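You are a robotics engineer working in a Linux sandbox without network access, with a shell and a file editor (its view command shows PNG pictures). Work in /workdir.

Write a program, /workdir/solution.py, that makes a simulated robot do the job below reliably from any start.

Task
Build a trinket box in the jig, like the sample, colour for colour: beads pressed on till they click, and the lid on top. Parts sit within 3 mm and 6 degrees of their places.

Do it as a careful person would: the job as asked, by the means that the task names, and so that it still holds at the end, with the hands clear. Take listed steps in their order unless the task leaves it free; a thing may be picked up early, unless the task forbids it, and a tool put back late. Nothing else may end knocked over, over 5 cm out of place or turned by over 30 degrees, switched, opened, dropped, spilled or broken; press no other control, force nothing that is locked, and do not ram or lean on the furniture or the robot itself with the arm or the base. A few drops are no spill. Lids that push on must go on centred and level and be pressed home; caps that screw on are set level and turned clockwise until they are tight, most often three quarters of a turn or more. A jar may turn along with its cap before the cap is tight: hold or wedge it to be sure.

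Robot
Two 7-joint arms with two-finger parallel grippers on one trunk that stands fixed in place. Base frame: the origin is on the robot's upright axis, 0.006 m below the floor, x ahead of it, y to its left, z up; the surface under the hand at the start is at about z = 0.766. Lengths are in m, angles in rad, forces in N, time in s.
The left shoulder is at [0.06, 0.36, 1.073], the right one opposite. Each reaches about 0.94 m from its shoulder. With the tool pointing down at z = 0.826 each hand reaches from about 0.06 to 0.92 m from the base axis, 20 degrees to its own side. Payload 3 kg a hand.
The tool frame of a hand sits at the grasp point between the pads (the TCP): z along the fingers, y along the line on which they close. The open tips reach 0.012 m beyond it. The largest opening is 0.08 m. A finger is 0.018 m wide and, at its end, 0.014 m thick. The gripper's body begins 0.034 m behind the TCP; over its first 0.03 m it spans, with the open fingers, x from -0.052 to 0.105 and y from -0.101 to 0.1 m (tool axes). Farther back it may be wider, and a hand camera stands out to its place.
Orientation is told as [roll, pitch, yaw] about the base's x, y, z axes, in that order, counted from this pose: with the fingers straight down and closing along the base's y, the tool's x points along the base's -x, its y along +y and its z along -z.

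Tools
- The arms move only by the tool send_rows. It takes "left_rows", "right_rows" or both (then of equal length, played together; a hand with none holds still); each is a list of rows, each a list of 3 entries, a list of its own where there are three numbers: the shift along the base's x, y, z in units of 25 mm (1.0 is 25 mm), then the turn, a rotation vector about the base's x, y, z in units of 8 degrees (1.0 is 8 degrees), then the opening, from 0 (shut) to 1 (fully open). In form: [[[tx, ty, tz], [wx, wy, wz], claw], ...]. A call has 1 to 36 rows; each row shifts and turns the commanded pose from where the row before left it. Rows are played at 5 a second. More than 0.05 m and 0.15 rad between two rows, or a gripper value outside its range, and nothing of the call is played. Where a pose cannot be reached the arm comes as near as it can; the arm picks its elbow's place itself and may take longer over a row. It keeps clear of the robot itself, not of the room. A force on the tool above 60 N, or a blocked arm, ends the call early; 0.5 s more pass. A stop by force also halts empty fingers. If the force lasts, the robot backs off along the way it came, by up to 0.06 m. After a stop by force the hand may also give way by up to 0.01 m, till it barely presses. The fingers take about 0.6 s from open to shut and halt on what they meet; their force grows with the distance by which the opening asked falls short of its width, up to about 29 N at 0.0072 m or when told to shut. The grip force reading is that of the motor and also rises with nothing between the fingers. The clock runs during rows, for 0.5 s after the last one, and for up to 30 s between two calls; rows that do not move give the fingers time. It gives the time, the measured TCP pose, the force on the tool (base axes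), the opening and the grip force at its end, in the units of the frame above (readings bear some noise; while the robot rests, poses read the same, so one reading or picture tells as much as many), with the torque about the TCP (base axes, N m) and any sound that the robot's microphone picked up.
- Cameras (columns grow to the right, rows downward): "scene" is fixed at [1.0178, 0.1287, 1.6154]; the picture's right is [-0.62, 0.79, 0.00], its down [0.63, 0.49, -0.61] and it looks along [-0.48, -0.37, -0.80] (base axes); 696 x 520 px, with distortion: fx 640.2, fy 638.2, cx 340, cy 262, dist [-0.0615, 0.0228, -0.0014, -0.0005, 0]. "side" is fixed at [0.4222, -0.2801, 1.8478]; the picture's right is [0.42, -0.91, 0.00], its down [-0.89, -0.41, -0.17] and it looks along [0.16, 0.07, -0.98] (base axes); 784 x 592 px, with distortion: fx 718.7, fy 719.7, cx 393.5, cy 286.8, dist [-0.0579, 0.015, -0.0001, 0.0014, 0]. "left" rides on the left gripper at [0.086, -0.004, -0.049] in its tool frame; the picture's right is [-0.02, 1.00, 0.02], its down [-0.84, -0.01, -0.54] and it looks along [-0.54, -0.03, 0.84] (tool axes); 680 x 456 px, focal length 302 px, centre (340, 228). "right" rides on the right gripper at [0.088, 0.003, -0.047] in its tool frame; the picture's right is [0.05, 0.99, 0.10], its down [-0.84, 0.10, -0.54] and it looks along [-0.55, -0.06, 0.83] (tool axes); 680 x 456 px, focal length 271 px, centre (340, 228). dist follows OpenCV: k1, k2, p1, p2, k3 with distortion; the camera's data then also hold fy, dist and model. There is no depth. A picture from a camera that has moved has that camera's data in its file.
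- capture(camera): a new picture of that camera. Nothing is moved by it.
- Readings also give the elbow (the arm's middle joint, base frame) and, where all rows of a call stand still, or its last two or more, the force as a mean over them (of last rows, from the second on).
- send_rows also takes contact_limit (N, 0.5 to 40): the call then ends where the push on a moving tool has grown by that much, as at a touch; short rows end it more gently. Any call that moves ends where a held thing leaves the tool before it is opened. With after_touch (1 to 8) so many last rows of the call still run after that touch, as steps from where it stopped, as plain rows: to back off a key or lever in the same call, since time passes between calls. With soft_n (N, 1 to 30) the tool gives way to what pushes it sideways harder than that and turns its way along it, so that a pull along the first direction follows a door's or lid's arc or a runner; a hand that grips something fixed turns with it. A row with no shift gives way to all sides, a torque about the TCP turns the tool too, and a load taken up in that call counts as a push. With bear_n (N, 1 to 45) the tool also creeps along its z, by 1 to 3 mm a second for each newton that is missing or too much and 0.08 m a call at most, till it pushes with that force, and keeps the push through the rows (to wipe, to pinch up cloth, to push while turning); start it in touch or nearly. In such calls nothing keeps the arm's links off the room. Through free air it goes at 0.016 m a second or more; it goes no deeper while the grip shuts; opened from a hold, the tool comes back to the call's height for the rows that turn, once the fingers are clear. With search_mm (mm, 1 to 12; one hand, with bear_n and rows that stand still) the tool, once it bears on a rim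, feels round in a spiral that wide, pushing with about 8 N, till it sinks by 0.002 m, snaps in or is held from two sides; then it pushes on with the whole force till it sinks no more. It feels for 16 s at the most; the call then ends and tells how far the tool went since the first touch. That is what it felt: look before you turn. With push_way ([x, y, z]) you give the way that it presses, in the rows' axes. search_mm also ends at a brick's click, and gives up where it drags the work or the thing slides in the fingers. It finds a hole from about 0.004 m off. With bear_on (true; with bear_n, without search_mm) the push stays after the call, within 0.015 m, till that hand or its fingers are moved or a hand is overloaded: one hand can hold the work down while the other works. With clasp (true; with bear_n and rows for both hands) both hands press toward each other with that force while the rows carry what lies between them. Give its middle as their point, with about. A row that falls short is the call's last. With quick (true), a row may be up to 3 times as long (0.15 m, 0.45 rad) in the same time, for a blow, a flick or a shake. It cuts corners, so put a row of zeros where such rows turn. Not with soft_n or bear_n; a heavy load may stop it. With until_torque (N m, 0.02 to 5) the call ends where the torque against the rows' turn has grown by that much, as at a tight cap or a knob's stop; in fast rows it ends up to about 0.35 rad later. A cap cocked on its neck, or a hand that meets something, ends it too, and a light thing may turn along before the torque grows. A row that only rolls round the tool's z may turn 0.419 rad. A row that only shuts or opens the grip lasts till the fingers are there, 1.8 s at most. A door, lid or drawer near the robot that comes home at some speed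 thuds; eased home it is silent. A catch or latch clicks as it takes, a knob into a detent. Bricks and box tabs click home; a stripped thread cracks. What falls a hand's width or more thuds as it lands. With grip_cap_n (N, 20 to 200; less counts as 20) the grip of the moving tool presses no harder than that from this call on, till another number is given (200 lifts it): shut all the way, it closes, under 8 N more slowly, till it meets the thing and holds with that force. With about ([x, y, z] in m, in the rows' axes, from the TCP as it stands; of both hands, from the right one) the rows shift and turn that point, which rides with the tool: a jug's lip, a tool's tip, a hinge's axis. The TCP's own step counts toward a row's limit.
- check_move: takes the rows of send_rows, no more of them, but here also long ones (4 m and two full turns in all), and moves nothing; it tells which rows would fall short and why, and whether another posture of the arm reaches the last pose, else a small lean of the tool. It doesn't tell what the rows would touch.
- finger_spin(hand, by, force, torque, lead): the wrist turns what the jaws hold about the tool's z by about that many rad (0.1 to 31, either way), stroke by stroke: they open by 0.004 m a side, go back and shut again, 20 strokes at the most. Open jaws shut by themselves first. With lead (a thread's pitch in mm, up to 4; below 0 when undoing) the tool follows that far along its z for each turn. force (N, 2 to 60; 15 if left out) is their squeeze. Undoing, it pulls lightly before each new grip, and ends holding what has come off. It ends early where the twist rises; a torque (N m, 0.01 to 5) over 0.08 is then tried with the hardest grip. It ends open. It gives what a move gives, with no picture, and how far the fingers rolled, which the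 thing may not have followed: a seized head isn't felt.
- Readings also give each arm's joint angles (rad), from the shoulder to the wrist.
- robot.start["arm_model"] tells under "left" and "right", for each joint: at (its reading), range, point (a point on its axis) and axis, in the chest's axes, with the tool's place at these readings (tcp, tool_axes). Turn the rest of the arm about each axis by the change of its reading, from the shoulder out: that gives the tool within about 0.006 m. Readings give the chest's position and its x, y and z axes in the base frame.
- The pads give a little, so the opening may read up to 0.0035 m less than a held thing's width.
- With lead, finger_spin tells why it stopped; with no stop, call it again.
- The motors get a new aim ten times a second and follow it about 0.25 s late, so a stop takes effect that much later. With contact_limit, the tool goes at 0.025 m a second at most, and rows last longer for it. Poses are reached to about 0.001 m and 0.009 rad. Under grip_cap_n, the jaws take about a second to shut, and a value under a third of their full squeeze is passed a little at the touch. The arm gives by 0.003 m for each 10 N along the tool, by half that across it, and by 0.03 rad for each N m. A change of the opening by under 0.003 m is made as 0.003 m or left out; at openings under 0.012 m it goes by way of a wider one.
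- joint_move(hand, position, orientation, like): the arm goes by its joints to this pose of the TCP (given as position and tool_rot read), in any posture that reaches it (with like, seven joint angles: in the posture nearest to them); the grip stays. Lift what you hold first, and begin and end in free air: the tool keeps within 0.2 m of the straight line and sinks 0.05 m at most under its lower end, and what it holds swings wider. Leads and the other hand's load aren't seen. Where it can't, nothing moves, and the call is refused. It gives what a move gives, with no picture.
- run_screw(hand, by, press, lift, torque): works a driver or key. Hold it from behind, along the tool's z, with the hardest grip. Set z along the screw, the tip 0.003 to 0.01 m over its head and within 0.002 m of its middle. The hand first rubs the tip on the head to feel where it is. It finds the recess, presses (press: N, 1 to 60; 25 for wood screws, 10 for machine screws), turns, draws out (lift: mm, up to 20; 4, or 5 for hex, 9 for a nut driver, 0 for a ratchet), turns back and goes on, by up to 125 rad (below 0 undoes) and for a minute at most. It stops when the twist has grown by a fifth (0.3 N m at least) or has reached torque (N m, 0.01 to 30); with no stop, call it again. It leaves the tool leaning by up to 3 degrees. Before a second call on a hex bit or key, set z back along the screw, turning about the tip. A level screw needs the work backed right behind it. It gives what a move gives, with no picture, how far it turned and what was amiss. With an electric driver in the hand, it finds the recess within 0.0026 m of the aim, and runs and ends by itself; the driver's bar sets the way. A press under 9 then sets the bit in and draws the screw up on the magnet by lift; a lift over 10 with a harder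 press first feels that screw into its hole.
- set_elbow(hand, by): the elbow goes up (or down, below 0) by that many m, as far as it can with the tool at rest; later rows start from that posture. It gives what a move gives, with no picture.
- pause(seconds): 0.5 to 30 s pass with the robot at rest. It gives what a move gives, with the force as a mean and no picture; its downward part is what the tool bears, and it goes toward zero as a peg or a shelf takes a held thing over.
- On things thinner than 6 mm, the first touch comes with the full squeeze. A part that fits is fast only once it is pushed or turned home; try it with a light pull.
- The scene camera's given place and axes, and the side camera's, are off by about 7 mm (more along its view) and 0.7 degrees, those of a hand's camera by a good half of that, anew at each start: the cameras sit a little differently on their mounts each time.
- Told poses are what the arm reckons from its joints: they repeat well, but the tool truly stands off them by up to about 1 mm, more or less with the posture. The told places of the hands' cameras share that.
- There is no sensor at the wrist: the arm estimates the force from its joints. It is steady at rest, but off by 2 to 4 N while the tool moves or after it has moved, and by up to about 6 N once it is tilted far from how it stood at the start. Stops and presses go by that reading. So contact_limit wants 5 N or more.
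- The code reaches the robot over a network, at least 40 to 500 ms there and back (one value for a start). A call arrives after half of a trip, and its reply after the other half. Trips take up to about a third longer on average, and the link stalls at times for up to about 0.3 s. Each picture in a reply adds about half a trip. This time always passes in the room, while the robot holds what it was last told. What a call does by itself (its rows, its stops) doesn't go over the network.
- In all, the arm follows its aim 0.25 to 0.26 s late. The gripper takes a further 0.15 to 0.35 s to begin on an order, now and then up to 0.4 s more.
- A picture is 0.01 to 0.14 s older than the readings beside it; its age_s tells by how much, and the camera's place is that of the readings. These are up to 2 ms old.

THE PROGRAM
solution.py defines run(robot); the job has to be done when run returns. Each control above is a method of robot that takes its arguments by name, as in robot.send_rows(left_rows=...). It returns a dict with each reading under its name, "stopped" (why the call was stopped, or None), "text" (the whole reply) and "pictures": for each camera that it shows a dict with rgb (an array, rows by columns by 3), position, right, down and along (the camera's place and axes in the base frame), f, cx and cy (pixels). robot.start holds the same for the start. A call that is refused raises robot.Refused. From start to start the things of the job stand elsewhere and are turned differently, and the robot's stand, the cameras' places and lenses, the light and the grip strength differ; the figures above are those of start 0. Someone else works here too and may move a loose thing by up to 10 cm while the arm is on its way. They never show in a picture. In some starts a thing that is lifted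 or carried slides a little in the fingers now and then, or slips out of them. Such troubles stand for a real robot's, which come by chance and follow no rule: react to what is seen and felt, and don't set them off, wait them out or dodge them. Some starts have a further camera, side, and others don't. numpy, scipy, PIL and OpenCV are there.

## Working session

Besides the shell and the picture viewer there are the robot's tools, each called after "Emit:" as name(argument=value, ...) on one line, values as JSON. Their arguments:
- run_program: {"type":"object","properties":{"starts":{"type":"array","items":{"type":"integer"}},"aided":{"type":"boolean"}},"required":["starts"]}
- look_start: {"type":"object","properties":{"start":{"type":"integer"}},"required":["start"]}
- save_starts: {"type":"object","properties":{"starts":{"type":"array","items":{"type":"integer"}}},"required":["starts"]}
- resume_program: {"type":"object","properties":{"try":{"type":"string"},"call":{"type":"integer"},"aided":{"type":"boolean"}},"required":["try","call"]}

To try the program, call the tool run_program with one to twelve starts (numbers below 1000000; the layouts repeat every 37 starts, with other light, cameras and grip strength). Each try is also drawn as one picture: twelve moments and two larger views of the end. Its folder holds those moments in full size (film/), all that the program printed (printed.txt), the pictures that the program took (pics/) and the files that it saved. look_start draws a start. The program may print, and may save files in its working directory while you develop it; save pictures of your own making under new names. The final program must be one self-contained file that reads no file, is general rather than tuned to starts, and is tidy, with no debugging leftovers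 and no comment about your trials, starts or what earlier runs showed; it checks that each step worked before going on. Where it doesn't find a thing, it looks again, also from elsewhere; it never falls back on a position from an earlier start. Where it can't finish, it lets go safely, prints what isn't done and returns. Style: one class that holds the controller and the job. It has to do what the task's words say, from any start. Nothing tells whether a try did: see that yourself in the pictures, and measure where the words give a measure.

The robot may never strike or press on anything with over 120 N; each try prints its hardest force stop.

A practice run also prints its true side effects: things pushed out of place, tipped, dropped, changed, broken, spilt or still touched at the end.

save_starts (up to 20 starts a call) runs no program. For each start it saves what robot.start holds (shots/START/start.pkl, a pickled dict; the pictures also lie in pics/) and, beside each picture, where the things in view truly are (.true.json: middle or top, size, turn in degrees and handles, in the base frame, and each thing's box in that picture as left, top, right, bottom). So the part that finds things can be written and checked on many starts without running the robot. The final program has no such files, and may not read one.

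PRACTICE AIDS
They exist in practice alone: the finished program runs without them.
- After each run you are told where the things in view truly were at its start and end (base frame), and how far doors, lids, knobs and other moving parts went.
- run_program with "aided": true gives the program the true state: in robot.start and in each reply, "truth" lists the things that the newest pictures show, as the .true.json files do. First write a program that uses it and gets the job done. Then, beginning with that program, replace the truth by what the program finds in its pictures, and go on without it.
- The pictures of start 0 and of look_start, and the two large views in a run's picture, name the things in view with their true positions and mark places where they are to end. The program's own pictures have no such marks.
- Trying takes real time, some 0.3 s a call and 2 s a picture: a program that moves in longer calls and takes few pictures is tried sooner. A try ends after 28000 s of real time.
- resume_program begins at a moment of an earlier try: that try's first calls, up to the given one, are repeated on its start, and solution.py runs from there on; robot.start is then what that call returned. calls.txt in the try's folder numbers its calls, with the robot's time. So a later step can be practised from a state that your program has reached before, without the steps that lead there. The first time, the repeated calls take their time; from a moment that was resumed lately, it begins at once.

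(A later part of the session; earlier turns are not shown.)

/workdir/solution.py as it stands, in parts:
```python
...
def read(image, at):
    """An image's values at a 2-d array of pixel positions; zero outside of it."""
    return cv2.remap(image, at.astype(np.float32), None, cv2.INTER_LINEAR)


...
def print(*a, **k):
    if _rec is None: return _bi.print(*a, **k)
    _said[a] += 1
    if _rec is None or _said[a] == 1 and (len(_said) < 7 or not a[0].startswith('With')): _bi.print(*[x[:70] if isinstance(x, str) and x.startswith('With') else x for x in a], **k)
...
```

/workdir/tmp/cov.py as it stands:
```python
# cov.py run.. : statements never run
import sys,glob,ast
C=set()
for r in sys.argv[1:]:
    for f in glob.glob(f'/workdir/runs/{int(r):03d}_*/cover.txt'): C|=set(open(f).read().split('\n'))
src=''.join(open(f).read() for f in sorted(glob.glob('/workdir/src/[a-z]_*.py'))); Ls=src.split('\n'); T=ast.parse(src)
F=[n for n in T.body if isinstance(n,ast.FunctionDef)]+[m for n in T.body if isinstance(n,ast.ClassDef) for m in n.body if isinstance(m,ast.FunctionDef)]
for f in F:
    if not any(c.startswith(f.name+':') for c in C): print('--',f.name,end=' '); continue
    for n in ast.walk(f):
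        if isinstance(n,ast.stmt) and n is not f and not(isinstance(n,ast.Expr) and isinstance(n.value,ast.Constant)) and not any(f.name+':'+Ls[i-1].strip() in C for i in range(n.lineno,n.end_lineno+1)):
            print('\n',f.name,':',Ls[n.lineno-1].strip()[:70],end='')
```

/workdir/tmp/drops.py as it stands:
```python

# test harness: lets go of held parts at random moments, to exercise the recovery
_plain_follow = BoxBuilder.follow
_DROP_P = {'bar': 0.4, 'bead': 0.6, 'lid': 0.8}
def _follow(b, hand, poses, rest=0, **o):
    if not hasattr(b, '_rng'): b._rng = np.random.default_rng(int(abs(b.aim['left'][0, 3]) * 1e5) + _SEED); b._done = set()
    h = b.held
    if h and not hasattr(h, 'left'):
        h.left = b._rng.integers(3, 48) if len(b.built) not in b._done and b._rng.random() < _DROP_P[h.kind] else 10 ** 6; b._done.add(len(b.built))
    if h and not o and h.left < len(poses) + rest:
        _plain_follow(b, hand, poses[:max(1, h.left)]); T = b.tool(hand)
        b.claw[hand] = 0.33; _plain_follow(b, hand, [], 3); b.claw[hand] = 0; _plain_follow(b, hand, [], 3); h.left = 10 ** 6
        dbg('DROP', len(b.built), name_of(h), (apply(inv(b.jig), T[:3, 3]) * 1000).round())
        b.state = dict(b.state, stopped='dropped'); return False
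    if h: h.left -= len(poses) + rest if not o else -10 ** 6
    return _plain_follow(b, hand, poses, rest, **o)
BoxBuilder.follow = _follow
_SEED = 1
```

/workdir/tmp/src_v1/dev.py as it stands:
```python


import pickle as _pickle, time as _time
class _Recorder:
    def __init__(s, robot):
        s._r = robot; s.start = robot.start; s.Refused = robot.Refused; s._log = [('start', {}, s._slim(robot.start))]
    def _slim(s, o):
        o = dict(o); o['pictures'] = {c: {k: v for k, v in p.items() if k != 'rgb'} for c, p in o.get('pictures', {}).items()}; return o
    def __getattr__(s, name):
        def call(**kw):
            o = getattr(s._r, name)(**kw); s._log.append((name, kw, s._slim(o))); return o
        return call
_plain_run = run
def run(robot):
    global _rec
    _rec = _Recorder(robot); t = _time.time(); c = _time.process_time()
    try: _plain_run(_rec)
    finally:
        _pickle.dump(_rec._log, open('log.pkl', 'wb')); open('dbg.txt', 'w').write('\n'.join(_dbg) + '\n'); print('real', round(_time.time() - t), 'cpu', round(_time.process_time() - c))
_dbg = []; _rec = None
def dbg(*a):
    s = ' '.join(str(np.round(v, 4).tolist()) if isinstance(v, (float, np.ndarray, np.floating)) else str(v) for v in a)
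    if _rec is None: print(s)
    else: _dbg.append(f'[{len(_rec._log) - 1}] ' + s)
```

Emit:
run_program(starts=[37,42,43,46,47,48,49,50,51,52,53,54], aided=true)

```text
start 37: the program ran to its end; ended at 912 s after 420 calls; force stops 0; side effects: none; picture: runs/020_start37/film.png
truly, at the start (base frame, m): purple drilled bar middle [0.688, -0.041, 0.772], turned -12.0 degrees; purple drilled bar middle [0.5, -0.196, 0.772], turned 96.0 degrees; plain drilled bar middle [0.701, -0.136, 0.772], turned -170.0 degrees; plain drilled bar middle [0.656, 0.011, 0.772], turned -6.0 degrees; green drilled bar middle [0.63, -0.076, 0.772], turned 3.0 degrees; green drilled bar middle [0.648, -0.588, 0.772], turned 141.0 degrees; pink drilled bar middle [0.651, -0.354, 0.772], turned 155.0 degrees; pink drilled bar middle [0.665, -0.435, 0.772], turned -55.0 degrees; knobbed stick lid middle [0.511, -0.418, 0.781], turned -124.0 degrees; corner bead middle [0.54, -0.233, 0.774], turned 179.0 degrees; corner bead middle [0.547, -0.026, 0.774], turned 99.0 degrees; corner bead middle [0.52, -0.291, 0.774], turned -55.0 degrees; corner bead middle [0.536, -0.141, 0.774], turned -99.0 degrees; sample trinket box middle [0.637, 0.111, 0.814], turned -89.0 degrees; dowelled stick floor middle [0.642, -0.235, 0.804], turned -95.0 degrees; rubber stamp middle [0.855, 0.211, 0.805], turned -56.0 degrees
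truly, at the end (base frame, m): purple drilled bar middle [0.689, -0.24, 0.79], turned 85.0 degrees; purple drilled bar middle [0.593, -0.231, 0.79], turned 85.0 degrees; plain drilled bar middle [0.637, -0.283, 0.802], turned 175.0 degrees; plain drilled bar middle [0.646, -0.187, 0.802], turned 175.0 degrees; green drilled bar middle [0.689, -0.239, 0.813], turned 85.0 degrees; green drilled bar middle [0.594, -0.231, 0.813], turned -95.0 degrees; pink drilled bar middle [0.645, -0.188, 0.825], turned 175.0 degrees; pink drilled bar middle [0.637, -0.283, 0.825], turned 175.0 degrees; knobbed stick lid middle [0.642, -0.235, 0.841], turned -95.0 degrees; corner bead middle [0.589, -0.279, 0.841], turned 138.0 degrees; corner bead middle [0.693, -0.192, 0.841], turned 6.0 degrees; corner bead middle [0.685, -0.287, 0.841], turned -109.0 degrees; corner bead middle [0.598, -0.183, 0.841], turned 71.0 degrees; cotton rag middle [0.671, 0.352, 0.767], its own corners [[0.525, 0.486, 0.767], [0.534, 0.226, 0.768], [0.8, 0.229, 0.766], [0.791, 0.488, 0.768]], 100% lying open; dowelled stick floor middle [0.641, -0.235, 0.804], turned -95.0 degrees
With the green bar: the bar is not as it was.
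All parts are in their places.
real 1157 cpu 108

start 42: the program ran to its end; ended at 893 s after 417 calls; force stops 0; side effects: none; picture: runs/020_start42/film.png
truly, at the start (base frame, m): purple drilled bar middle [0.615, 0.097, 0.766], turned 179.0 degrees; purple drilled bar middle [0.627, -0.341, 0.766], turned -25.0 degrees; plain drilled bar middle [0.669, -0.003, 0.766], turned -14.0 degrees; plain drilled bar middle [0.775, -0.417, 0.766], turned 139.0 degrees; green drilled bar middle [0.588, 0.063, 0.766], turned -175.0 degrees; green drilled bar middle [0.565, -0.081, 0.766], turned -98.0 degrees; pink drilled bar middle [0.72, -0.252, 0.766], turned -13.0 degrees; pink drilled bar middle [0.647, -0.049, 0.766], turned 6.0 degrees; knobbed stick lid middle [0.601, -0.433, 0.775], turned 15.0 degrees; corner bead middle [0.51, 0.09, 0.768], turned 101.0 degrees; corner bead middle [0.521, -0.284, 0.768], turned -155.0 degrees; corner bead middle [0.624, -0.29, 0.768], turned 161.0 degrees; corner bead middle [0.556, -0.27, 0.768], turned -38.0 degrees; sample trinket box middle [0.617, 0.196, 0.806], turned -97.0 degrees; dowelled stick floor middle [0.679, -0.148, 0.797], turned -85.0 degrees
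truly, at the end (base frame, m): purple drilled bar middle [0.633, -0.152, 0.783], turned 95.0 degrees; purple drilled bar middle [0.725, -0.144, 0.783], turned 95.0 degrees; plain drilled bar middle [0.675, -0.102, 0.795], turned 6.0 degrees; plain drilled bar middle [0.683, -0.194, 0.795], turned 5.0 degrees; green drilled bar middle [0.632, -0.152, 0.806], turned 95.0 degrees; green drilled bar middle [0.725, -0.144, 0.806], turned -85.0 degrees; pink drilled bar middle [0.683, -0.194, 0.818], turned 5.0 degrees; pink drilled bar middle [0.674, -0.102, 0.818], turned 6.0 degrees; knobbed stick lid middle [0.679, -0.147, 0.833], turned 95.0 degrees; corner bead middle [0.636, -0.199, 0.833], turned -73.0 degrees; corner bead middle [0.628, -0.106, 0.833], turned -153.0 degrees; corner bead middle [0.721, -0.097, 0.833], turned -116.0 degrees; corner bead middle [0.729, -0.19, 0.833], turned -17.0 degrees; cotton rag middle [0.604, 0.435, 0.761], its own corners [[0.436, 0.541, 0.761], [0.492, 0.287, 0.762], [0.752, 0.336, 0.761], [0.698, 0.59, 0.762]], 100% lying open; sample trinket box middle [0.617, 0.196, 0.806], turned -97.0 degrees
With the lid: the right arm was stopped: stopped in row 12 (right hand
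All parts are in their places.
real 1250 cpu 108

start 43: the program ran to its end; ended at 880 s after 388 calls; force stops 0; side effects: none; picture: runs/020_start43/film.png
truly, at the start (base frame, m): purple drilled bar middle [0.82, -0.245, 0.767], turned -73.0 degrees; purple drilled bar middle [0.667, -0.223, 0.767], turned -163.0 degrees; plain drilled bar middle [0.815, -0.405, 0.767], turned 6.0 degrees; plain drilled bar middle [0.807, -0.352, 0.767], turned -174.0 degrees; green drilled bar middle [0.671, 0.15, 0.767], turned -180.0 degrees; green drilled bar middle [0.756, -0.015, 0.767], turned -168.0 degrees; pink drilled bar middle [0.65, -0.099, 0.767], turned -37.0 degrees; pink drilled bar middle [0.725, 0.051, 0.767], turned 179.0 degrees; knobbed stick lid middle [0.682, -0.403, 0.776], turned 105.0 degrees; corner bead middle [0.587, 0.145, 0.77], turned -27.0 degrees; corner bead middle [0.652, -0.028, 0.77], turned -18.0 degrees; corner bead middle [0.626, 0.023, 0.77], turned 25.0 degrees; corner bead middle [0.713, 0.119, 0.77], turned -159.0 degrees; sample trinket box middle [0.718, 0.248, 0.809], turned -81.0 degrees; dowelled stick floor middle [0.777, -0.099, 0.799], turned -86.0 degrees
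truly, at the end (base frame, m): purple drilled bar middle [0.824, -0.096, 0.785], turned 93.0 degrees; purple drilled bar middle [0.729, -0.101, 0.785], turned -87.0 degrees; plain drilled bar middle [0.774, -0.051, 0.797], turned 3.0 degrees; plain drilled bar middle [0.779, -0.147, 0.797], turned -177.0 degrees; green drilled bar middle [0.824, -0.096, 0.809], turned -87.0 degrees; green drilled bar middle [0.729, -0.101, 0.809], turned 93.0 degrees; pink drilled bar middle [0.779, -0.146, 0.821], turned 3.0 degrees; pink drilled bar middle [0.774, -0.051, 0.821], turned -177.0 degrees; knobbed stick lid middle [0.777, -0.098, 0.837], turned -87.0 degrees; corner bead middle [0.731, -0.149, 0.837], turned 157.0 degrees; corner bead middle [0.822, -0.048, 0.837], turned -122.0 degrees; corner bead middle [0.827, -0.144, 0.837], turned -153.0 degrees; corner bead middle [0.726, -0.053, 0.837], turned 144.0 degrees; cotton rag middle [0.705, 0.485, 0.762], its own corners [[0.538, 0.592, 0.763], [0.592, 0.337, 0.764], [0.853, 0.385, 0.762], [0.8, 0.639, 0.764]], 100% lying open
All parts are in their places.
real 1178 cpu 96

start 46: the program ran to its end; ended at 935 s after 426 calls; force stops 0; side effects: none; picture: runs/020_start46/film.png
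truly, at the start (base frame, m): purple drilled bar middle [0.739, 0.052, 0.771], turned -161.0 degrees; purple drilled bar middle [0.85, -0.388, 0.771], turned 89.0 degrees; plain drilled bar middle [0.84, -0.29, 0.771], turned 10.0 degrees; plain drilled bar middle [0.808, -0.07, 0.771], turned -154.0 degrees; green drilled bar middle [0.779, 0.014, 0.771], turned -6.0 degrees; green drilled bar middle [0.768, -0.413, 0.771], turned -90.0 degrees; pink drilled bar middle [0.661, -0.47, 0.771], turned -163.0 degrees; pink drilled bar middle [0.648, -0.177, 0.771], turned -152.0 degrees; knobbed stick lid middle [0.663, -0.355, 0.78], turned -109.0 degrees; corner bead middle [0.704, -0.087, 0.774], turned -155.0 degrees; corner bead middle [0.751, -0.284, 0.774], turned 121.0 degrees; corner bead middle [0.637, -0.23, 0.774], turned -102.0 degrees; corner bead middle [0.667, -0.014, 0.774], turned 139.0 degrees; sample trinket box middle [0.744, 0.161, 0.811], turned -96.0 degrees; dowelled stick floor middle [0.779, -0.179, 0.801], turned -91.0 degrees
truly, at the end (base frame, m): purple drilled bar middle [0.823, -0.181, 0.788], turned -92.0 degrees; purple drilled bar middle [0.733, -0.179, 0.788], turned 89.0 degrees; plain drilled bar middle [0.777, -0.225, 0.799], turned -1.0 degrees; plain drilled bar middle [0.779, -0.135, 0.799], turned 179.0 degrees; green drilled bar middle [0.733, -0.179, 0.811], turned 89.0 degrees; green drilled bar middle [0.823, -0.181, 0.811], turned -91.0 degrees; pink drilled bar middle [0.779, -0.135, 0.822], turned 179.0 degrees; pink drilled bar middle [0.777, -0.225, 0.822], turned 179.0 degrees; knobbed stick lid middle [0.778, -0.179, 0.837], turned -91.0 degrees; corner bead middle [0.824, -0.136, 0.837], turned -142.0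 degrees; corner bead middle [0.823, -0.226, 0.837], turned -160.0 degrees; corner bead middle [0.734, -0.134, 0.837], turned 113.0 degrees; corner bead middle [0.732, -0.224, 0.837], turned -42.0 degrees
All parts are in their places.
real 1243 cpu 140

start 47: the program ran to its end; ended at 865 s after 420 calls; force stops 0; side effects: none; picture: runs/020_start47/film.png
truly, at the start (base frame, m): purple drilled bar middle [0.621, 0.043, 0.76], turned -95.0 degrees; purple drilled bar middle [0.687, -0.257, 0.76], turned -163.0 degrees; plain drilled bar middle [0.693, -0.074, 0.76], turned -4.0 degrees; plain drilled bar middle [0.548, -0.113, 0.76], turned 164.0 degrees; green drilled bar middle [0.567, -0.073, 0.76], turned -8.0 degrees; green drilled bar middle [0.767, -0.463, 0.76], turned -153.0 degrees; pink drilled bar middle [0.713, -0.372, 0.76], turned 20.0 degrees; pink drilled bar middle [0.556, -0.238, 0.76], turned 78.0 degrees; knobbed stick lid middle [0.568, -0.397, 0.769], turned 115.0 degrees; corner bead middle [0.583, -0.003, 0.763], turned -87.0 degrees; corner bead middle [0.483, -0.053, 0.763], turned 72.0 degrees; corner bead middle [0.532, 0.088, 0.763], turned -25.0 degrees; corner bead middle [0.496, -0.017, 0.763], turned 21.0 degrees; sample trinket box middle [0.606, 0.196, 0.801], turned -93.0 degrees; cotton rag middle [0.59, 0.425, 0.755], its own corners [[0.419, 0.527, 0.756], [0.482, 0.274, 0.757], [0.741, 0.331, 0.755], [0.679, 0.583, 0.757]], 100% lying open; dowelled stick floor middle [0.682, -0.155, 0.791], turned -84.0 degrees
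truly, at the end (base frame, m): purple drilled bar middle [0.636, -0.159, 0.778], turned -85.0 degrees; purple drilled bar middle [0.727, -0.152, 0.778], turned -85.0 degrees; plain drilled bar middle [0.677, -0.109, 0.789], turned -175.0 degrees; plain drilled bar middle [0.685, -0.201, 0.789], turned -175.0 degrees; green drilled bar middle [0.727, -0.152, 0.801], turned 95.0 degrees; green drilled bar middle [0.636, -0.159, 0.801], turned -85.0 degrees; pink drilled bar middle [0.686, -0.201, 0.812], turned 5.0 degrees; pink drilled bar middle [0.678, -0.109, 0.812], turned -175.0 degrees; knobbed stick lid middle [0.682, -0.155, 0.827], turned -85.0 degrees; corner bead middle [0.724, -0.105, 0.827], turned 98.0 degrees; corner bead middle [0.632, -0.113, 0.827], turned 130.0 degrees; corner bead middle [0.64, -0.205, 0.827], turned 162.0 degrees; corner bead middle [0.732, -0.197, 0.827], turned 149.0 degrees; cotton rag middle [0.59, 0.425, 0.755], its own corners [[0.419, 0.527, 0.756], [0.482, 0.274, 0.757], [0.741, 0.331, 0.755], [0.679, 0.583, 0.757]], 100% lying open; sample trinket box middle [0.606, 0.196, 0.801], turned -93.0 degrees
With the purple bar: the bar is not as it was.
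All parts are in their places.
real 1159 cpu 103

start 48: the program ran to its end; ended at 997 s after 425 calls; force stops 0; side effects: none; picture: runs/020_start48/film.png
truly, at the start (base frame, m): purple drilled bar middle [0.836, 0.056, 0.765], turned -94.0 degrees; purple drilled bar middle [0.694, -0.39, 0.765], turned -14.0 degrees; plain drilled bar middle [0.843, -0.36, 0.765], turned -32.0 degrees; plain drilled bar middle [0.718, 0.069, 0.765], turned -59.0 degrees; green drilled bar middle [0.881, -0.056, 0.765], turned 178.0 degrees; green drilled bar middle [0.859, -0.472, 0.765], turned -152.0 degrees; pink drilled bar middle [0.709, -0.175, 0.765], turned -160.0 degrees; pink drilled bar middle [0.847, -0.274, 0.765], turned -7.0 degrees; knobbed stick lid middle [0.705, -0.308, 0.773], turned -89.0 degrees; corner bead middle [0.649, 0.007, 0.767], turned -171.0 degrees; corner bead middle [0.733, -0.004, 0.767], turned 160.0 degrees; corner bead middle [0.697, -0.095, 0.767], turned 177.0 degrees; corner bead middle [0.691, -0.048, 0.767], turned 100.0 degrees; sample trinket box middle [0.807, 0.224, 0.804], turned -56.0 degrees; cotton rag middle [0.821, 0.458, 0.76], its own corners [[0.665, 0.581, 0.761], [0.693, 0.322, 0.762], [0.957, 0.344, 0.76], [0.931, 0.602, 0.762]], 100% lying open
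truly, at the end (base frame, m): purple drilled bar middle [0.789, -0.129, 0.782], turned -92.0 degrees; purple drilled bar middle [0.876, -0.132, 0.782], turned -92.0 degrees; plain drilled bar middle [0.831, -0.175, 0.793], turned -3.0 degrees; plain drilled bar middle [0.835, -0.087, 0.793], turned 178.0 degrees; green drilled bar middle [0.877, -0.133, 0.804], turned -92.0 degrees; green drilled bar middle [0.789, -0.129, 0.804], turned 88.0 degrees; pink drilled bar middle [0.834, -0.087, 0.815], turned 178.0 degrees; pink drilled bar middle [0.83, -0.175, 0.815], turned -2.0 degrees; knobbed stick lid middle [0.833, -0.131, 0.829], turned -93.0 degrees; corner bead middle [0.786, -0.173, 0.829], turned 7.0 degrees; corner bead middle [0.879, -0.088, 0.829], turned 113.0 degrees; corner bead middle [0.875, -0.177, 0.829], turned 24.0 degrees; corner bead middle [0.79, -0.084, 0.829], turned -82.0 degrees
All parts are in their places.
real 1269 cpu 99

start 49: the program ran to its end; ended at 764 s after 374 calls; force stops 0; side effects: none; picture: runs/020_start49/film.png
truly, at the start (base frame, m): purple drilled bar middle [0.801, -0.235, 0.772], turned -2.0 degrees; purple drilled bar middle [0.759, -0.182, 0.772], turned -174.0 degrees; plain drilled bar middle [0.723, -0.482, 0.772], turned -171.0 degrees; plain drilled bar middle [0.744, -0.057, 0.772], turned -12.0 degrees; green drilled bar middle [0.767, -0.53, 0.772], turned 164.0 degrees; green drilled bar middle [0.696, -0.633, 0.772], turned -165.0 degrees; pink drilled bar middle [0.68, -0.107, 0.772], turned -41.0 degrees; pink drilled bar middle [0.795, -0.435, 0.772], turned 172.0 degrees; knobbed stick lid middle [0.608, -0.451, 0.781], turned -100.0 degrees; corner bead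 middle [0.644, -0.208, 0.774], turned -81.0 degrees; corner bead middle [0.652, -0.301, 0.774], turned 70.0 degrees; corner bead middle [0.583, -0.229, 0.774], turned -127.0 degrees; corner bead middle [0.6, -0.076, 0.774], turned -65.0 degrees; sample trinket box middle [0.75, 0.029, 0.813], turned -99.0 degrees; cotton rag middle [0.785, 0.272, 0.766], its own corners [[0.641, 0.408, 0.767], [0.646, 0.148, 0.768], [0.911, 0.146, 0.766], [0.907, 0.405, 0.768]], 100% lying open; rubber stamp middle [0.971, 0.161, 0.805], turned -85.0 degrees
truly, at the end (base frame, m): purple drilled bar middle [0.698, -0.309, 0.789], turned 84.0 degrees; purple drilled bar middle [0.793, -0.319, 0.789], turned 84.0 degrees; plain drilled bar middle [0.74, -0.362, 0.801], turned 174.0 degrees; plain drilled bar middle [0.751, -0.267, 0.801], turned 174.0 degrees; green drilled bar middle [0.793, -0.32, 0.813], turned 84.0 degrees; green drilled bar middle [0.698, -0.309, 0.813], turned -96.0 degrees; pink drilled bar middle [0.75, -0.267, 0.825], turned -6.0 degrees; pink drilled bar middle [0.74, -0.361, 0.825], turned 174.0 degrees; knobbed stick lid middle [0.746, -0.315, 0.841], turned 84.0 degrees; corner bead middle [0.798, -0.272, 0.84], turned 105.0 degrees; corner bead middle [0.787, -0.367, 0.84], turned -102.0 degrees; corner bead middle [0.703, -0.262, 0.84], turned 107.0 degrees; corner bead middle [0.692, -0.356, 0.84], turned 106.0 degrees
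All parts are in their places.
real 1030 cpu 102

start 50: the program ran to its end; ended at 850 s after 398 calls; force stops 0; side effects: none; picture: runs/020_start50/film.png
truly, at the start (base frame, m): purple drilled bar middle [0.798, -0.317, 0.775], turned -151.0 degrees; purple drilled bar middle [0.821, -0.37, 0.775], turned -133.0 degrees; plain drilled bar middle [0.814, -0.017, 0.775], turned 86.0 degrees; plain drilled bar middle [0.81, 0.097, 0.775], turned -1.0 degrees; green drilled bar middle [0.724, -0.043, 0.775], turned -63.0 degrees; green drilled bar middle [0.744, -0.478, 0.775], turned -154.0 degrees; pink drilled bar middle [0.706, 0.048, 0.775], turned -19.0 degrees; pink drilled bar middle [0.796, -0.244, 0.775], turned 175.0 degrees; knobbed stick lid middle [0.672, -0.336, 0.784], turned -105.0 degrees; corner bead middle [0.682, -0.204, 0.778], turned -89.0 degrees; corner bead middle [0.674, -0.026, 0.778], turned -128.0 degrees; corner bead middle [0.644, -0.098, 0.778], turned -136.0 degrees; corner bead middle [0.709, -0.234, 0.778], turned -44.0 degrees; sample trinket box middle [0.807, 0.185, 0.815], turned -81.0 degrees; cotton rag middle [0.828, 0.42, 0.77], its own corners [[0.675, 0.547, 0.771], [0.696, 0.288, 0.772], [0.961, 0.302, 0.77], [0.941, 0.561, 0.772]], 100% lying open; dowelled stick floor middle [0.824, -0.168, 0.806], turned -93.0 degrees
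truly, at the end (base frame, m): purple drilled bar middle [0.779, -0.166, 0.792], turned -93.0 degrees; purple drilled bar middle [0.869, -0.171, 0.792], turned -93.0 degrees; plain drilled bar middle [0.821, -0.213, 0.804], turned -3.0 degrees; plain drilled bar middle [0.826, -0.123, 0.804], turned -3.0 degrees; green drilled bar middle [0.869, -0.17, 0.815], turned 87.0 degrees; green drilled bar middle [0.779, -0.165, 0.815], turned -93.0 degrees; pink drilled bar middle [0.822, -0.213, 0.826], turned 177.0 degrees; pink drilled bar middle [0.827, -0.123, 0.826], turned 177.0 degrees; knobbed stick lid middle [0.824, -0.167, 0.841], turned -93.0 degrees; corner bead middle [0.867, -0.216, 0.841], turned 104.0 degrees; corner bead middle [0.776, -0.211, 0.841], turned 49.0 degrees; corner bead middle [0.781, -0.12, 0.841], turned 40.0 degrees; corner bead middle [0.872, -0.125, 0.841], turned 169.0 degrees
All parts are in their places.
real 1128 cpu 99

start 51: the program ran to its end; ended at 958 s after 414 calls; force stops 0; side effects: none; picture: runs/020_start51/film.png
truly, at the start (base frame, m): purple drilled bar middle [0.757, -0.509, 0.767], turned -51.0 degrees; purple drilled bar middle [0.65, -0.157, 0.767], turned 70.0 degrees; plain drilled bar middle [0.686, 0.036, 0.767], turned 12.0 degrees; plain drilled bar middle [0.693, 0.099, 0.767], turned -17.0 degrees; green drilled bar middle [0.816, 0.082, 0.767], turned -156.0 degrees; green drilled bar middle [0.828, -0.396, 0.767], turned 66.0 degrees; pink drilled bar middle [0.823, -0.035, 0.767], turned -15.0 degrees; pink drilled bar middle [0.791, -0.368, 0.767], turned 80.0 degrees; knobbed stick lid middle [0.708, -0.361, 0.776], turned -93.0 degrees; corner bead middle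 [0.62, -0.089, 0.769], turned 62.0 degrees; corner bead middle [0.655, -0.017, 0.769], turned -18.0 degrees; corner bead middle [0.751, -0.006, 0.769], turned 133.0 degrees; corner bead middle [0.67, -0.075, 0.769], turned 163.0 degrees; sample trinket box middle [0.79, 0.198, 0.806], turned -84.0 degrees; dowelled stick floor middle [0.783, -0.154, 0.797], turned -96.0 degrees
truly, at the end (base frame, m): purple drilled bar middle [0.738, -0.148, 0.784], turned -97.0 degrees; purple drilled bar middle [0.827, -0.159, 0.784], turned -97.0 degrees; plain drilled bar middle [0.777, -0.198, 0.795], turned -7.0 degrees; plain drilled bar middle [0.788, -0.109, 0.795], turned 173.0 degrees; green drilled bar middle [0.739, -0.147, 0.806], turned 83.0 degrees; green drilled bar middle [0.827, -0.159, 0.806], turned 83.0 degrees; pink drilled bar middle [0.789, -0.109, 0.817], turned -7.0 degrees; pink drilled bar middle [0.777, -0.198, 0.817], turned -8.0 degrees; knobbed stick lid middle [0.784, -0.152, 0.832], turned -97.0 degrees; corner bead middle [0.732, -0.192, 0.832], turned -140.0 degrees; corner bead middle [0.744, -0.103, 0.832], turned 153.0 degrees; corner bead middle [0.833, -0.115, 0.832], turned 19.0 degrees; corner bead middle [0.822, -0.204, 0.832], turned -32.0 degrees
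With the purple bar: the bar is not as it was.
All parts are in their places.
real 1243 cpu 103

start 52: the program ran to its end; ended at 788 s after 388 calls; force stops 0; side effects: none; picture: runs/020_start52/film.png
truly, at the start (base frame, m): purple drilled bar middle [0.717, 0.041, 0.769], turned -159.0 degrees; purple drilled bar middle [0.803, -0.335, 0.769], turned -34.0 degrees; plain drilled bar middle [0.635, -0.201, 0.769], turned 26.0 degrees; plain drilled bar middle [0.658, 0.158, 0.769], turned 21.0 degrees; green drilled bar middle [0.789, -0.204, 0.769], turned 128.0 degrees; green drilled bar middle [0.685, 0.101, 0.769], turned -179.0 degrees; pink drilled bar middle [0.567, -0.07, 0.769], turned 173.0 degrees; pink drilled bar middle [0.699, -0.282, 0.769], turned 30.0 degrees; knobbed stick lid middle [0.655, -0.399, 0.778], turned -8.0 degrees; corner bead middle [0.531, -0.016, 0.771], turned -171.0 degrees; corner bead middle [0.599, 0.091, 0.771], turned -170.0 degrees; corner bead middle [0.538, 0.049, 0.771], turned -12.0 degrees; corner bead middle [0.594, -0.008, 0.771], turned -87.0 degrees; sample trinket box middle [0.643, 0.254, 0.81], turned -75.0 degrees; cotton rag middle [0.629, 0.499, 0.763], its own corners [[0.458, 0.6, 0.764], [0.521, 0.348, 0.765], [0.78, 0.405, 0.763], [0.719, 0.657, 0.765]], 100% lying open; dowelled stick floor middle [0.722, -0.081, 0.801], turned -84.0 degrees
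truly, at the end (base frame, m): purple drilled bar middle [0.769, -0.077, 0.786], turned 96.0 degrees; purple drilled bar middle [0.674, -0.087, 0.786], turned -84.0 degrees; plain drilled bar middle [0.727, -0.129, 0.798], turned 6.0 degrees; plain drilled bar middle [0.716, -0.034, 0.798], turned 6.0 degrees; green drilled bar middle [0.769, -0.077, 0.81], turned 96.0 degrees; green drilled bar middle [0.674, -0.087, 0.81], turned 96.0 degrees; pink drilled bar middle [0.716, -0.035, 0.822], turned 6.0 degrees; pink drilled bar middle [0.727, -0.129, 0.822], turned 6.0 degrees; knobbed stick lid middle [0.722, -0.081, 0.838], turned 96.0 degrees; corner bead middle [0.775, -0.124, 0.838], turned 28.0 degrees; corner bead middle [0.669, -0.04, 0.838], turned 0.0 degrees; corner bead middle [0.679, -0.135, 0.838], turned 174.0 degrees; corner bead middle [0.764, -0.029, 0.838], turned 84.0 degrees; cotton rag middle [0.629, 0.499, 0.763], its own corners [[0.458, 0.6, 0.764], [0.521, 0.348, 0.765], [0.78, 0.405, 0.763], [0.719, 0.657, 0.765]], 100% lying open; sample trinket box middle [0.643, 0.254, 0.81], turned -75.0 degrees
All parts are in their places.
real 1068 cpu 97

start 53: the program ran to its end; ended at 917 s after 382 calls; force stops 0; side effects: none; picture: runs/020_start53/film.png
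truly, at the start (base frame, m): purple drilled bar middle [0.746, -0.28, 0.773], turned 3.0 degrees; purple drilled bar middle [0.835, -0.441, 0.773], turned -38.0 degrees; plain drilled bar middle [0.828, 0.037, 0.773], turned 27.0 degrees; plain drilled bar middle [0.683, -0.024, 0.773], turned -85.0 degrees; green drilled bar middle [0.815, -0.053, 0.773], turned 177.0 degrees; green drilled bar middle [0.717, -0.364, 0.773], turned 57.0 degrees; pink drilled bar middle [0.611, -0.391, 0.773], turned 55.0 degrees; pink drilled bar middle [0.792, 0.082, 0.773], turned 173.0 degrees; knobbed stick lid middle [0.636, -0.255, 0.781], turned 58.0 degrees; corner bead middle [0.659, 0.081, 0.775], turned 55.0 degrees; corner bead middle [0.641, -0.133, 0.775], turned -59.0 degrees; corner bead middle [0.701, -0.173, 0.775], turned -38.0 degrees; corner bead middle [0.636, -0.027, 0.775], turned -114.0 degrees; sample trinket box middle [0.791, 0.211, 0.813], turned -83.0 degrees; dowelled stick floor middle [0.786, -0.147, 0.804], turned -97.0 degrees
truly, at the end (base frame, m): purple drilled bar middle [0.832, -0.153, 0.79], turned -97.0 degrees; purple drilled bar middle [0.739, -0.141, 0.79], turned 83.0 degrees; plain drilled bar middle [0.791, -0.101, 0.802], turned -7.0 degrees; plain drilled bar middle [0.78, -0.193, 0.802], turned 172.0 degrees; green drilled bar middle [0.739, -0.141, 0.813], turned 83.0 degrees; green drilled bar middle [0.832, -0.154, 0.813], turned -97.0 degrees; pink drilled bar middle [0.779, -0.194, 0.825], turned -8.0 degrees; pink drilled bar middle [0.791, -0.101, 0.825], turned -7.0 degrees; knobbed stick lid middle [0.786, -0.147, 0.841], turned 83.0 degrees; corner bead middle [0.733, -0.188, 0.84], turned 24.0 degrees; corner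 bead middle [0.838, -0.107, 0.84], turned 144.0 degrees; corner bead middle [0.826, -0.2, 0.84], turned -151.0 degrees; corner bead middle [0.745, -0.095, 0.84], turned 61.0 degrees
All parts are in their places.
real 1200 cpu 101

start 54: the program ran to its end; ended at 977 s after 416 calls; force stops 0; side effects: none; picture: runs/020_start54/film.png
truly, at the start (base frame, m): purple drilled bar middle [0.679, 0.201, 0.766], turned -152.0 degrees; purple drilled bar middle [0.876, -0.122, 0.766], turned -17.0 degrees; plain drilled bar middle [0.888, -0.213, 0.766], turned 45.0 degrees; plain drilled bar middle [0.805, 0.236, 0.766], turned 6.0 degrees; green drilled bar middle [0.799, 0.185, 0.766], turned -19.0 degrees; green drilled bar middle [0.819, -0.313, 0.766], turned 147.0 degrees; pink drilled bar middle [0.688, -0.015, 0.766], turned -91.0 degrees; pink drilled bar middle [0.763, -0.151, 0.766], turned 103.0 degrees; knobbed stick lid middle [0.694, -0.229, 0.775], turned -88.0 degrees; corner bead middle [0.716, 0.088, 0.768], turned 130.0 degrees; corner bead middle [0.726, 0.142, 0.768], turned -122.0 degrees; corner bead middle [0.622, 0.256, 0.768], turned -100.0 degrees; corner bead middle [0.812, 0.091, 0.768], turned 56.0 degrees; sample trinket box middle [0.758, 0.334, 0.807], turned -73.0 degrees; dowelled stick floor middle [0.829, -0.007, 0.797], turned -85.0 degrees; cotton rag middle [0.748, 0.576, 0.761], its own corners [[0.579, 0.68, 0.761], [0.637, 0.426, 0.762], [0.897, 0.479, 0.761], [0.84, 0.732, 0.762]], 100% lying open
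truly, at the end (base frame, m): purple drilled bar middle [0.781, -0.01, 0.783], turned -85.0 degrees; purple drilled bar middle [0.875, -0.001, 0.783], turned 95.0 degrees; plain drilled bar middle [0.832, -0.052, 0.795], turned 5.0 degrees; plain drilled bar middle [0.824, 0.042, 0.795], turned 5.0 degrees; green drilled bar middle [0.781, -0.01, 0.807], turned 95.0 degrees; green drilled bar middle [0.875, -0.001, 0.807], turned -85.0 degrees; pink drilled bar middle [0.823, 0.042, 0.819], turned -175.0 degrees; pink drilled bar middle [0.832, -0.052, 0.819], turned -175.0 degrees; knobbed stick lid middle [0.827, -0.006, 0.834], turned 96.0 degrees; corner bead middle [0.879, -0.049, 0.834], turned -180.0 degrees; corner bead middle [0.777, 0.037, 0.834], turned 64.0 degrees; corner bead middle [0.785, -0.057, 0.834], turned 160.0 degrees; corner bead middle [0.871, 0.046, 0.834], turned 122.0 degrees
All parts are in their places.
real 1183 cpu 116
```

```bash
cd /workdir; rm -rf tmp/src_v6; cp -r src tmp/src_v6
cat > final.sh <<'E'
#!/bin/bash
cd /workdir; cat src/[a-z]_*.py | grep -vE '^\s*(if share == 1: )?dbg\(|^\s*change = inv\(held.pose\) @ at$' | sed 's/, name=(lean, tip_height, offset, yaw))/)/' > solution.py
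python3 -c "import solution"; grep -n "dbg" solution.py; wc -l solution.py
E
chmod +x final.sh; ./final.sh; python3 tmp/cov.py 20; echo; cat > tmp/unused.py <<'E'
import ast,re,collections
s=open('/workdir/solution.py').read(); T=ast.parse(s); W=collections.Counter(re.findall(r'\w+',s))
names={n.id for t in T.body if isinstance(t,ast.Assign) for x in t.targets for n in ast.walk(x) if isinstance(n,ast.Name)}|{n.name for n in ast.walk(T) if isinstance(n,(ast.FunctionDef,ast.ClassDef))}|{a.asname or a.name for n in ast.walk(T) if isinstance(n,(ast.Import,ast.ImportFrom)) for a in n.names}
print('unused',[n for n in names if W[n]<2])
for f in ast.walk(T):
    if isinstance(f,ast.FunctionDef):
        st={n.id for n in ast.walk(f) if isinstance(n,ast.Name) and isinstance(n.ctx,ast.Store)}|{a.arg for a in f.args.args}; ld={n.id for n in ast.walk(f) if isinstance(n,ast.Name) and isinstance(n.ctx,ast.Load)}
        if st-ld-{'_'}: print(f.name,st-ld-{'_'})
import builtins
defined=names|{n.id for n in ast.walk(T) if isinstance(n,ast.Name) and isinstance(n.ctx,ast.Store)}|{a.arg for n in ast.walk(T) if isinstance(n,ast.arguments) for a in n.args+[n.kwarg,n.vararg] if a}|set(dir(builtins))|{n.name for n in ast.walk(T) if isinstance(n,ast.ExceptHandler)}
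print('undefined',{n.id for n in ast.walk(T) if isinstance(n,ast.Name)}-defined, 'long',sum(len(l)>120 for l in s.split('\n')),max(map(len,s.split('\n'))))
E
python3 tmp/unused.py
```

```text
1782 solution.py
-- turned -- rectangle 
 bar_drawing : edges += [('hull', np.vstack([top, top * (1, 1, 0)]))]
 bar_drawing : edges += [('line', ring(2.55, BAR_HEIGHT) + (x, 0, 0)) for x in (-HOLE-- bead_drawing -- lid_drawing -- floor_drawing -- jig_drawing -- sample_drawing -- edgewise_bar_drawing 
 paper_colour : seen = view.rgb[::4, ::4].reshape(-1, 3)-- disc -- bar_pattern -- match_in_space 
 edge_profiles : continue
 fit : return x, 0.0
 fit : return x, 0.0-- grip -- makeshift_grips 
 command : self.state = dict(self.state, stopped=str(refusal))
 calibrate : return False
 calibrate : break
 find_jig : raise Mishap('the jig was not found')
 find_jig : points = [np.array([0.68, y, self.table]) for y in (-0.25, -0.1, 0.05)
 find_jig : views = [self.look_at(hand, point, tool_pose(point, twist * DEG), 0.3)-- stray_in 
 read_sample : return None
 read_sample : return None-- spare_place 
 reach_for : self.blocked.append(tool)
 reach_for : raise Mishap(f'something was in the way to the {part.kind}')
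 take : self.set_gap(hand, plan.take.opening)
 take : raise Mishap(f'the fingers missed the {part.kind}')-- hand_over 
 check_grip : raise Mishap(f'the {held.kind} slipped out')
 refitted : raise Mishap(f'the {step.kind} sits badly in the fingers')
 install : raise Mishap(f'the {step.kind} sits badly in the fingers')
 install : self.blocked.append(self.tool(hand))
 install : raise Mishap(f'the {step.kind} would not go on')
 install : raise Mishap(f'the {step.kind} is not in its place')
 is_seated : return False
 press : raise Mishap('the bead is not on its dowel')
 search_around : for kind, colour in self.missing():
 search_around : self.loose += filter(None, [self.stray_in(views, kind, colour, pose(po
 search : self.search_around('left' if aside > 0 else 'right', apply(self.jig, (
 next_plan : raise DeadEnd(f'no {name_of(step)} can be ' + ('taken' if parts else '
 work_on : self.search()
 work_on : self.hand_over()
 free_hand : self.rise(hand, self.safe_height(self.aim[hand]))
 free_hand : self.put_down(self.spare_place())
 recover : return True
 do_step : return False
 do_step : print('Not done: a bead was pressed hard but did not click.')
 do_step : break
 prepare : raise Mishap('the sample could not be read')
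 assemble : elif step.kind == 'bar':
 assemble : break
 build : print(f'Not done: nothing is built, as {mishap}.')
 build : self.free_hand()
 build : print(f'Not done: the {hand} hand is not clear, as {mishap}.')
unused ['__init__']
undefined set() long 51 141
```

```bash
cd /workdir; sed -i 's/^_SEED = 1/_SEED = 2/' tmp/drops.py; ./build.sh src/dev.py tmp/drops.py
```

```text
(no output)
```

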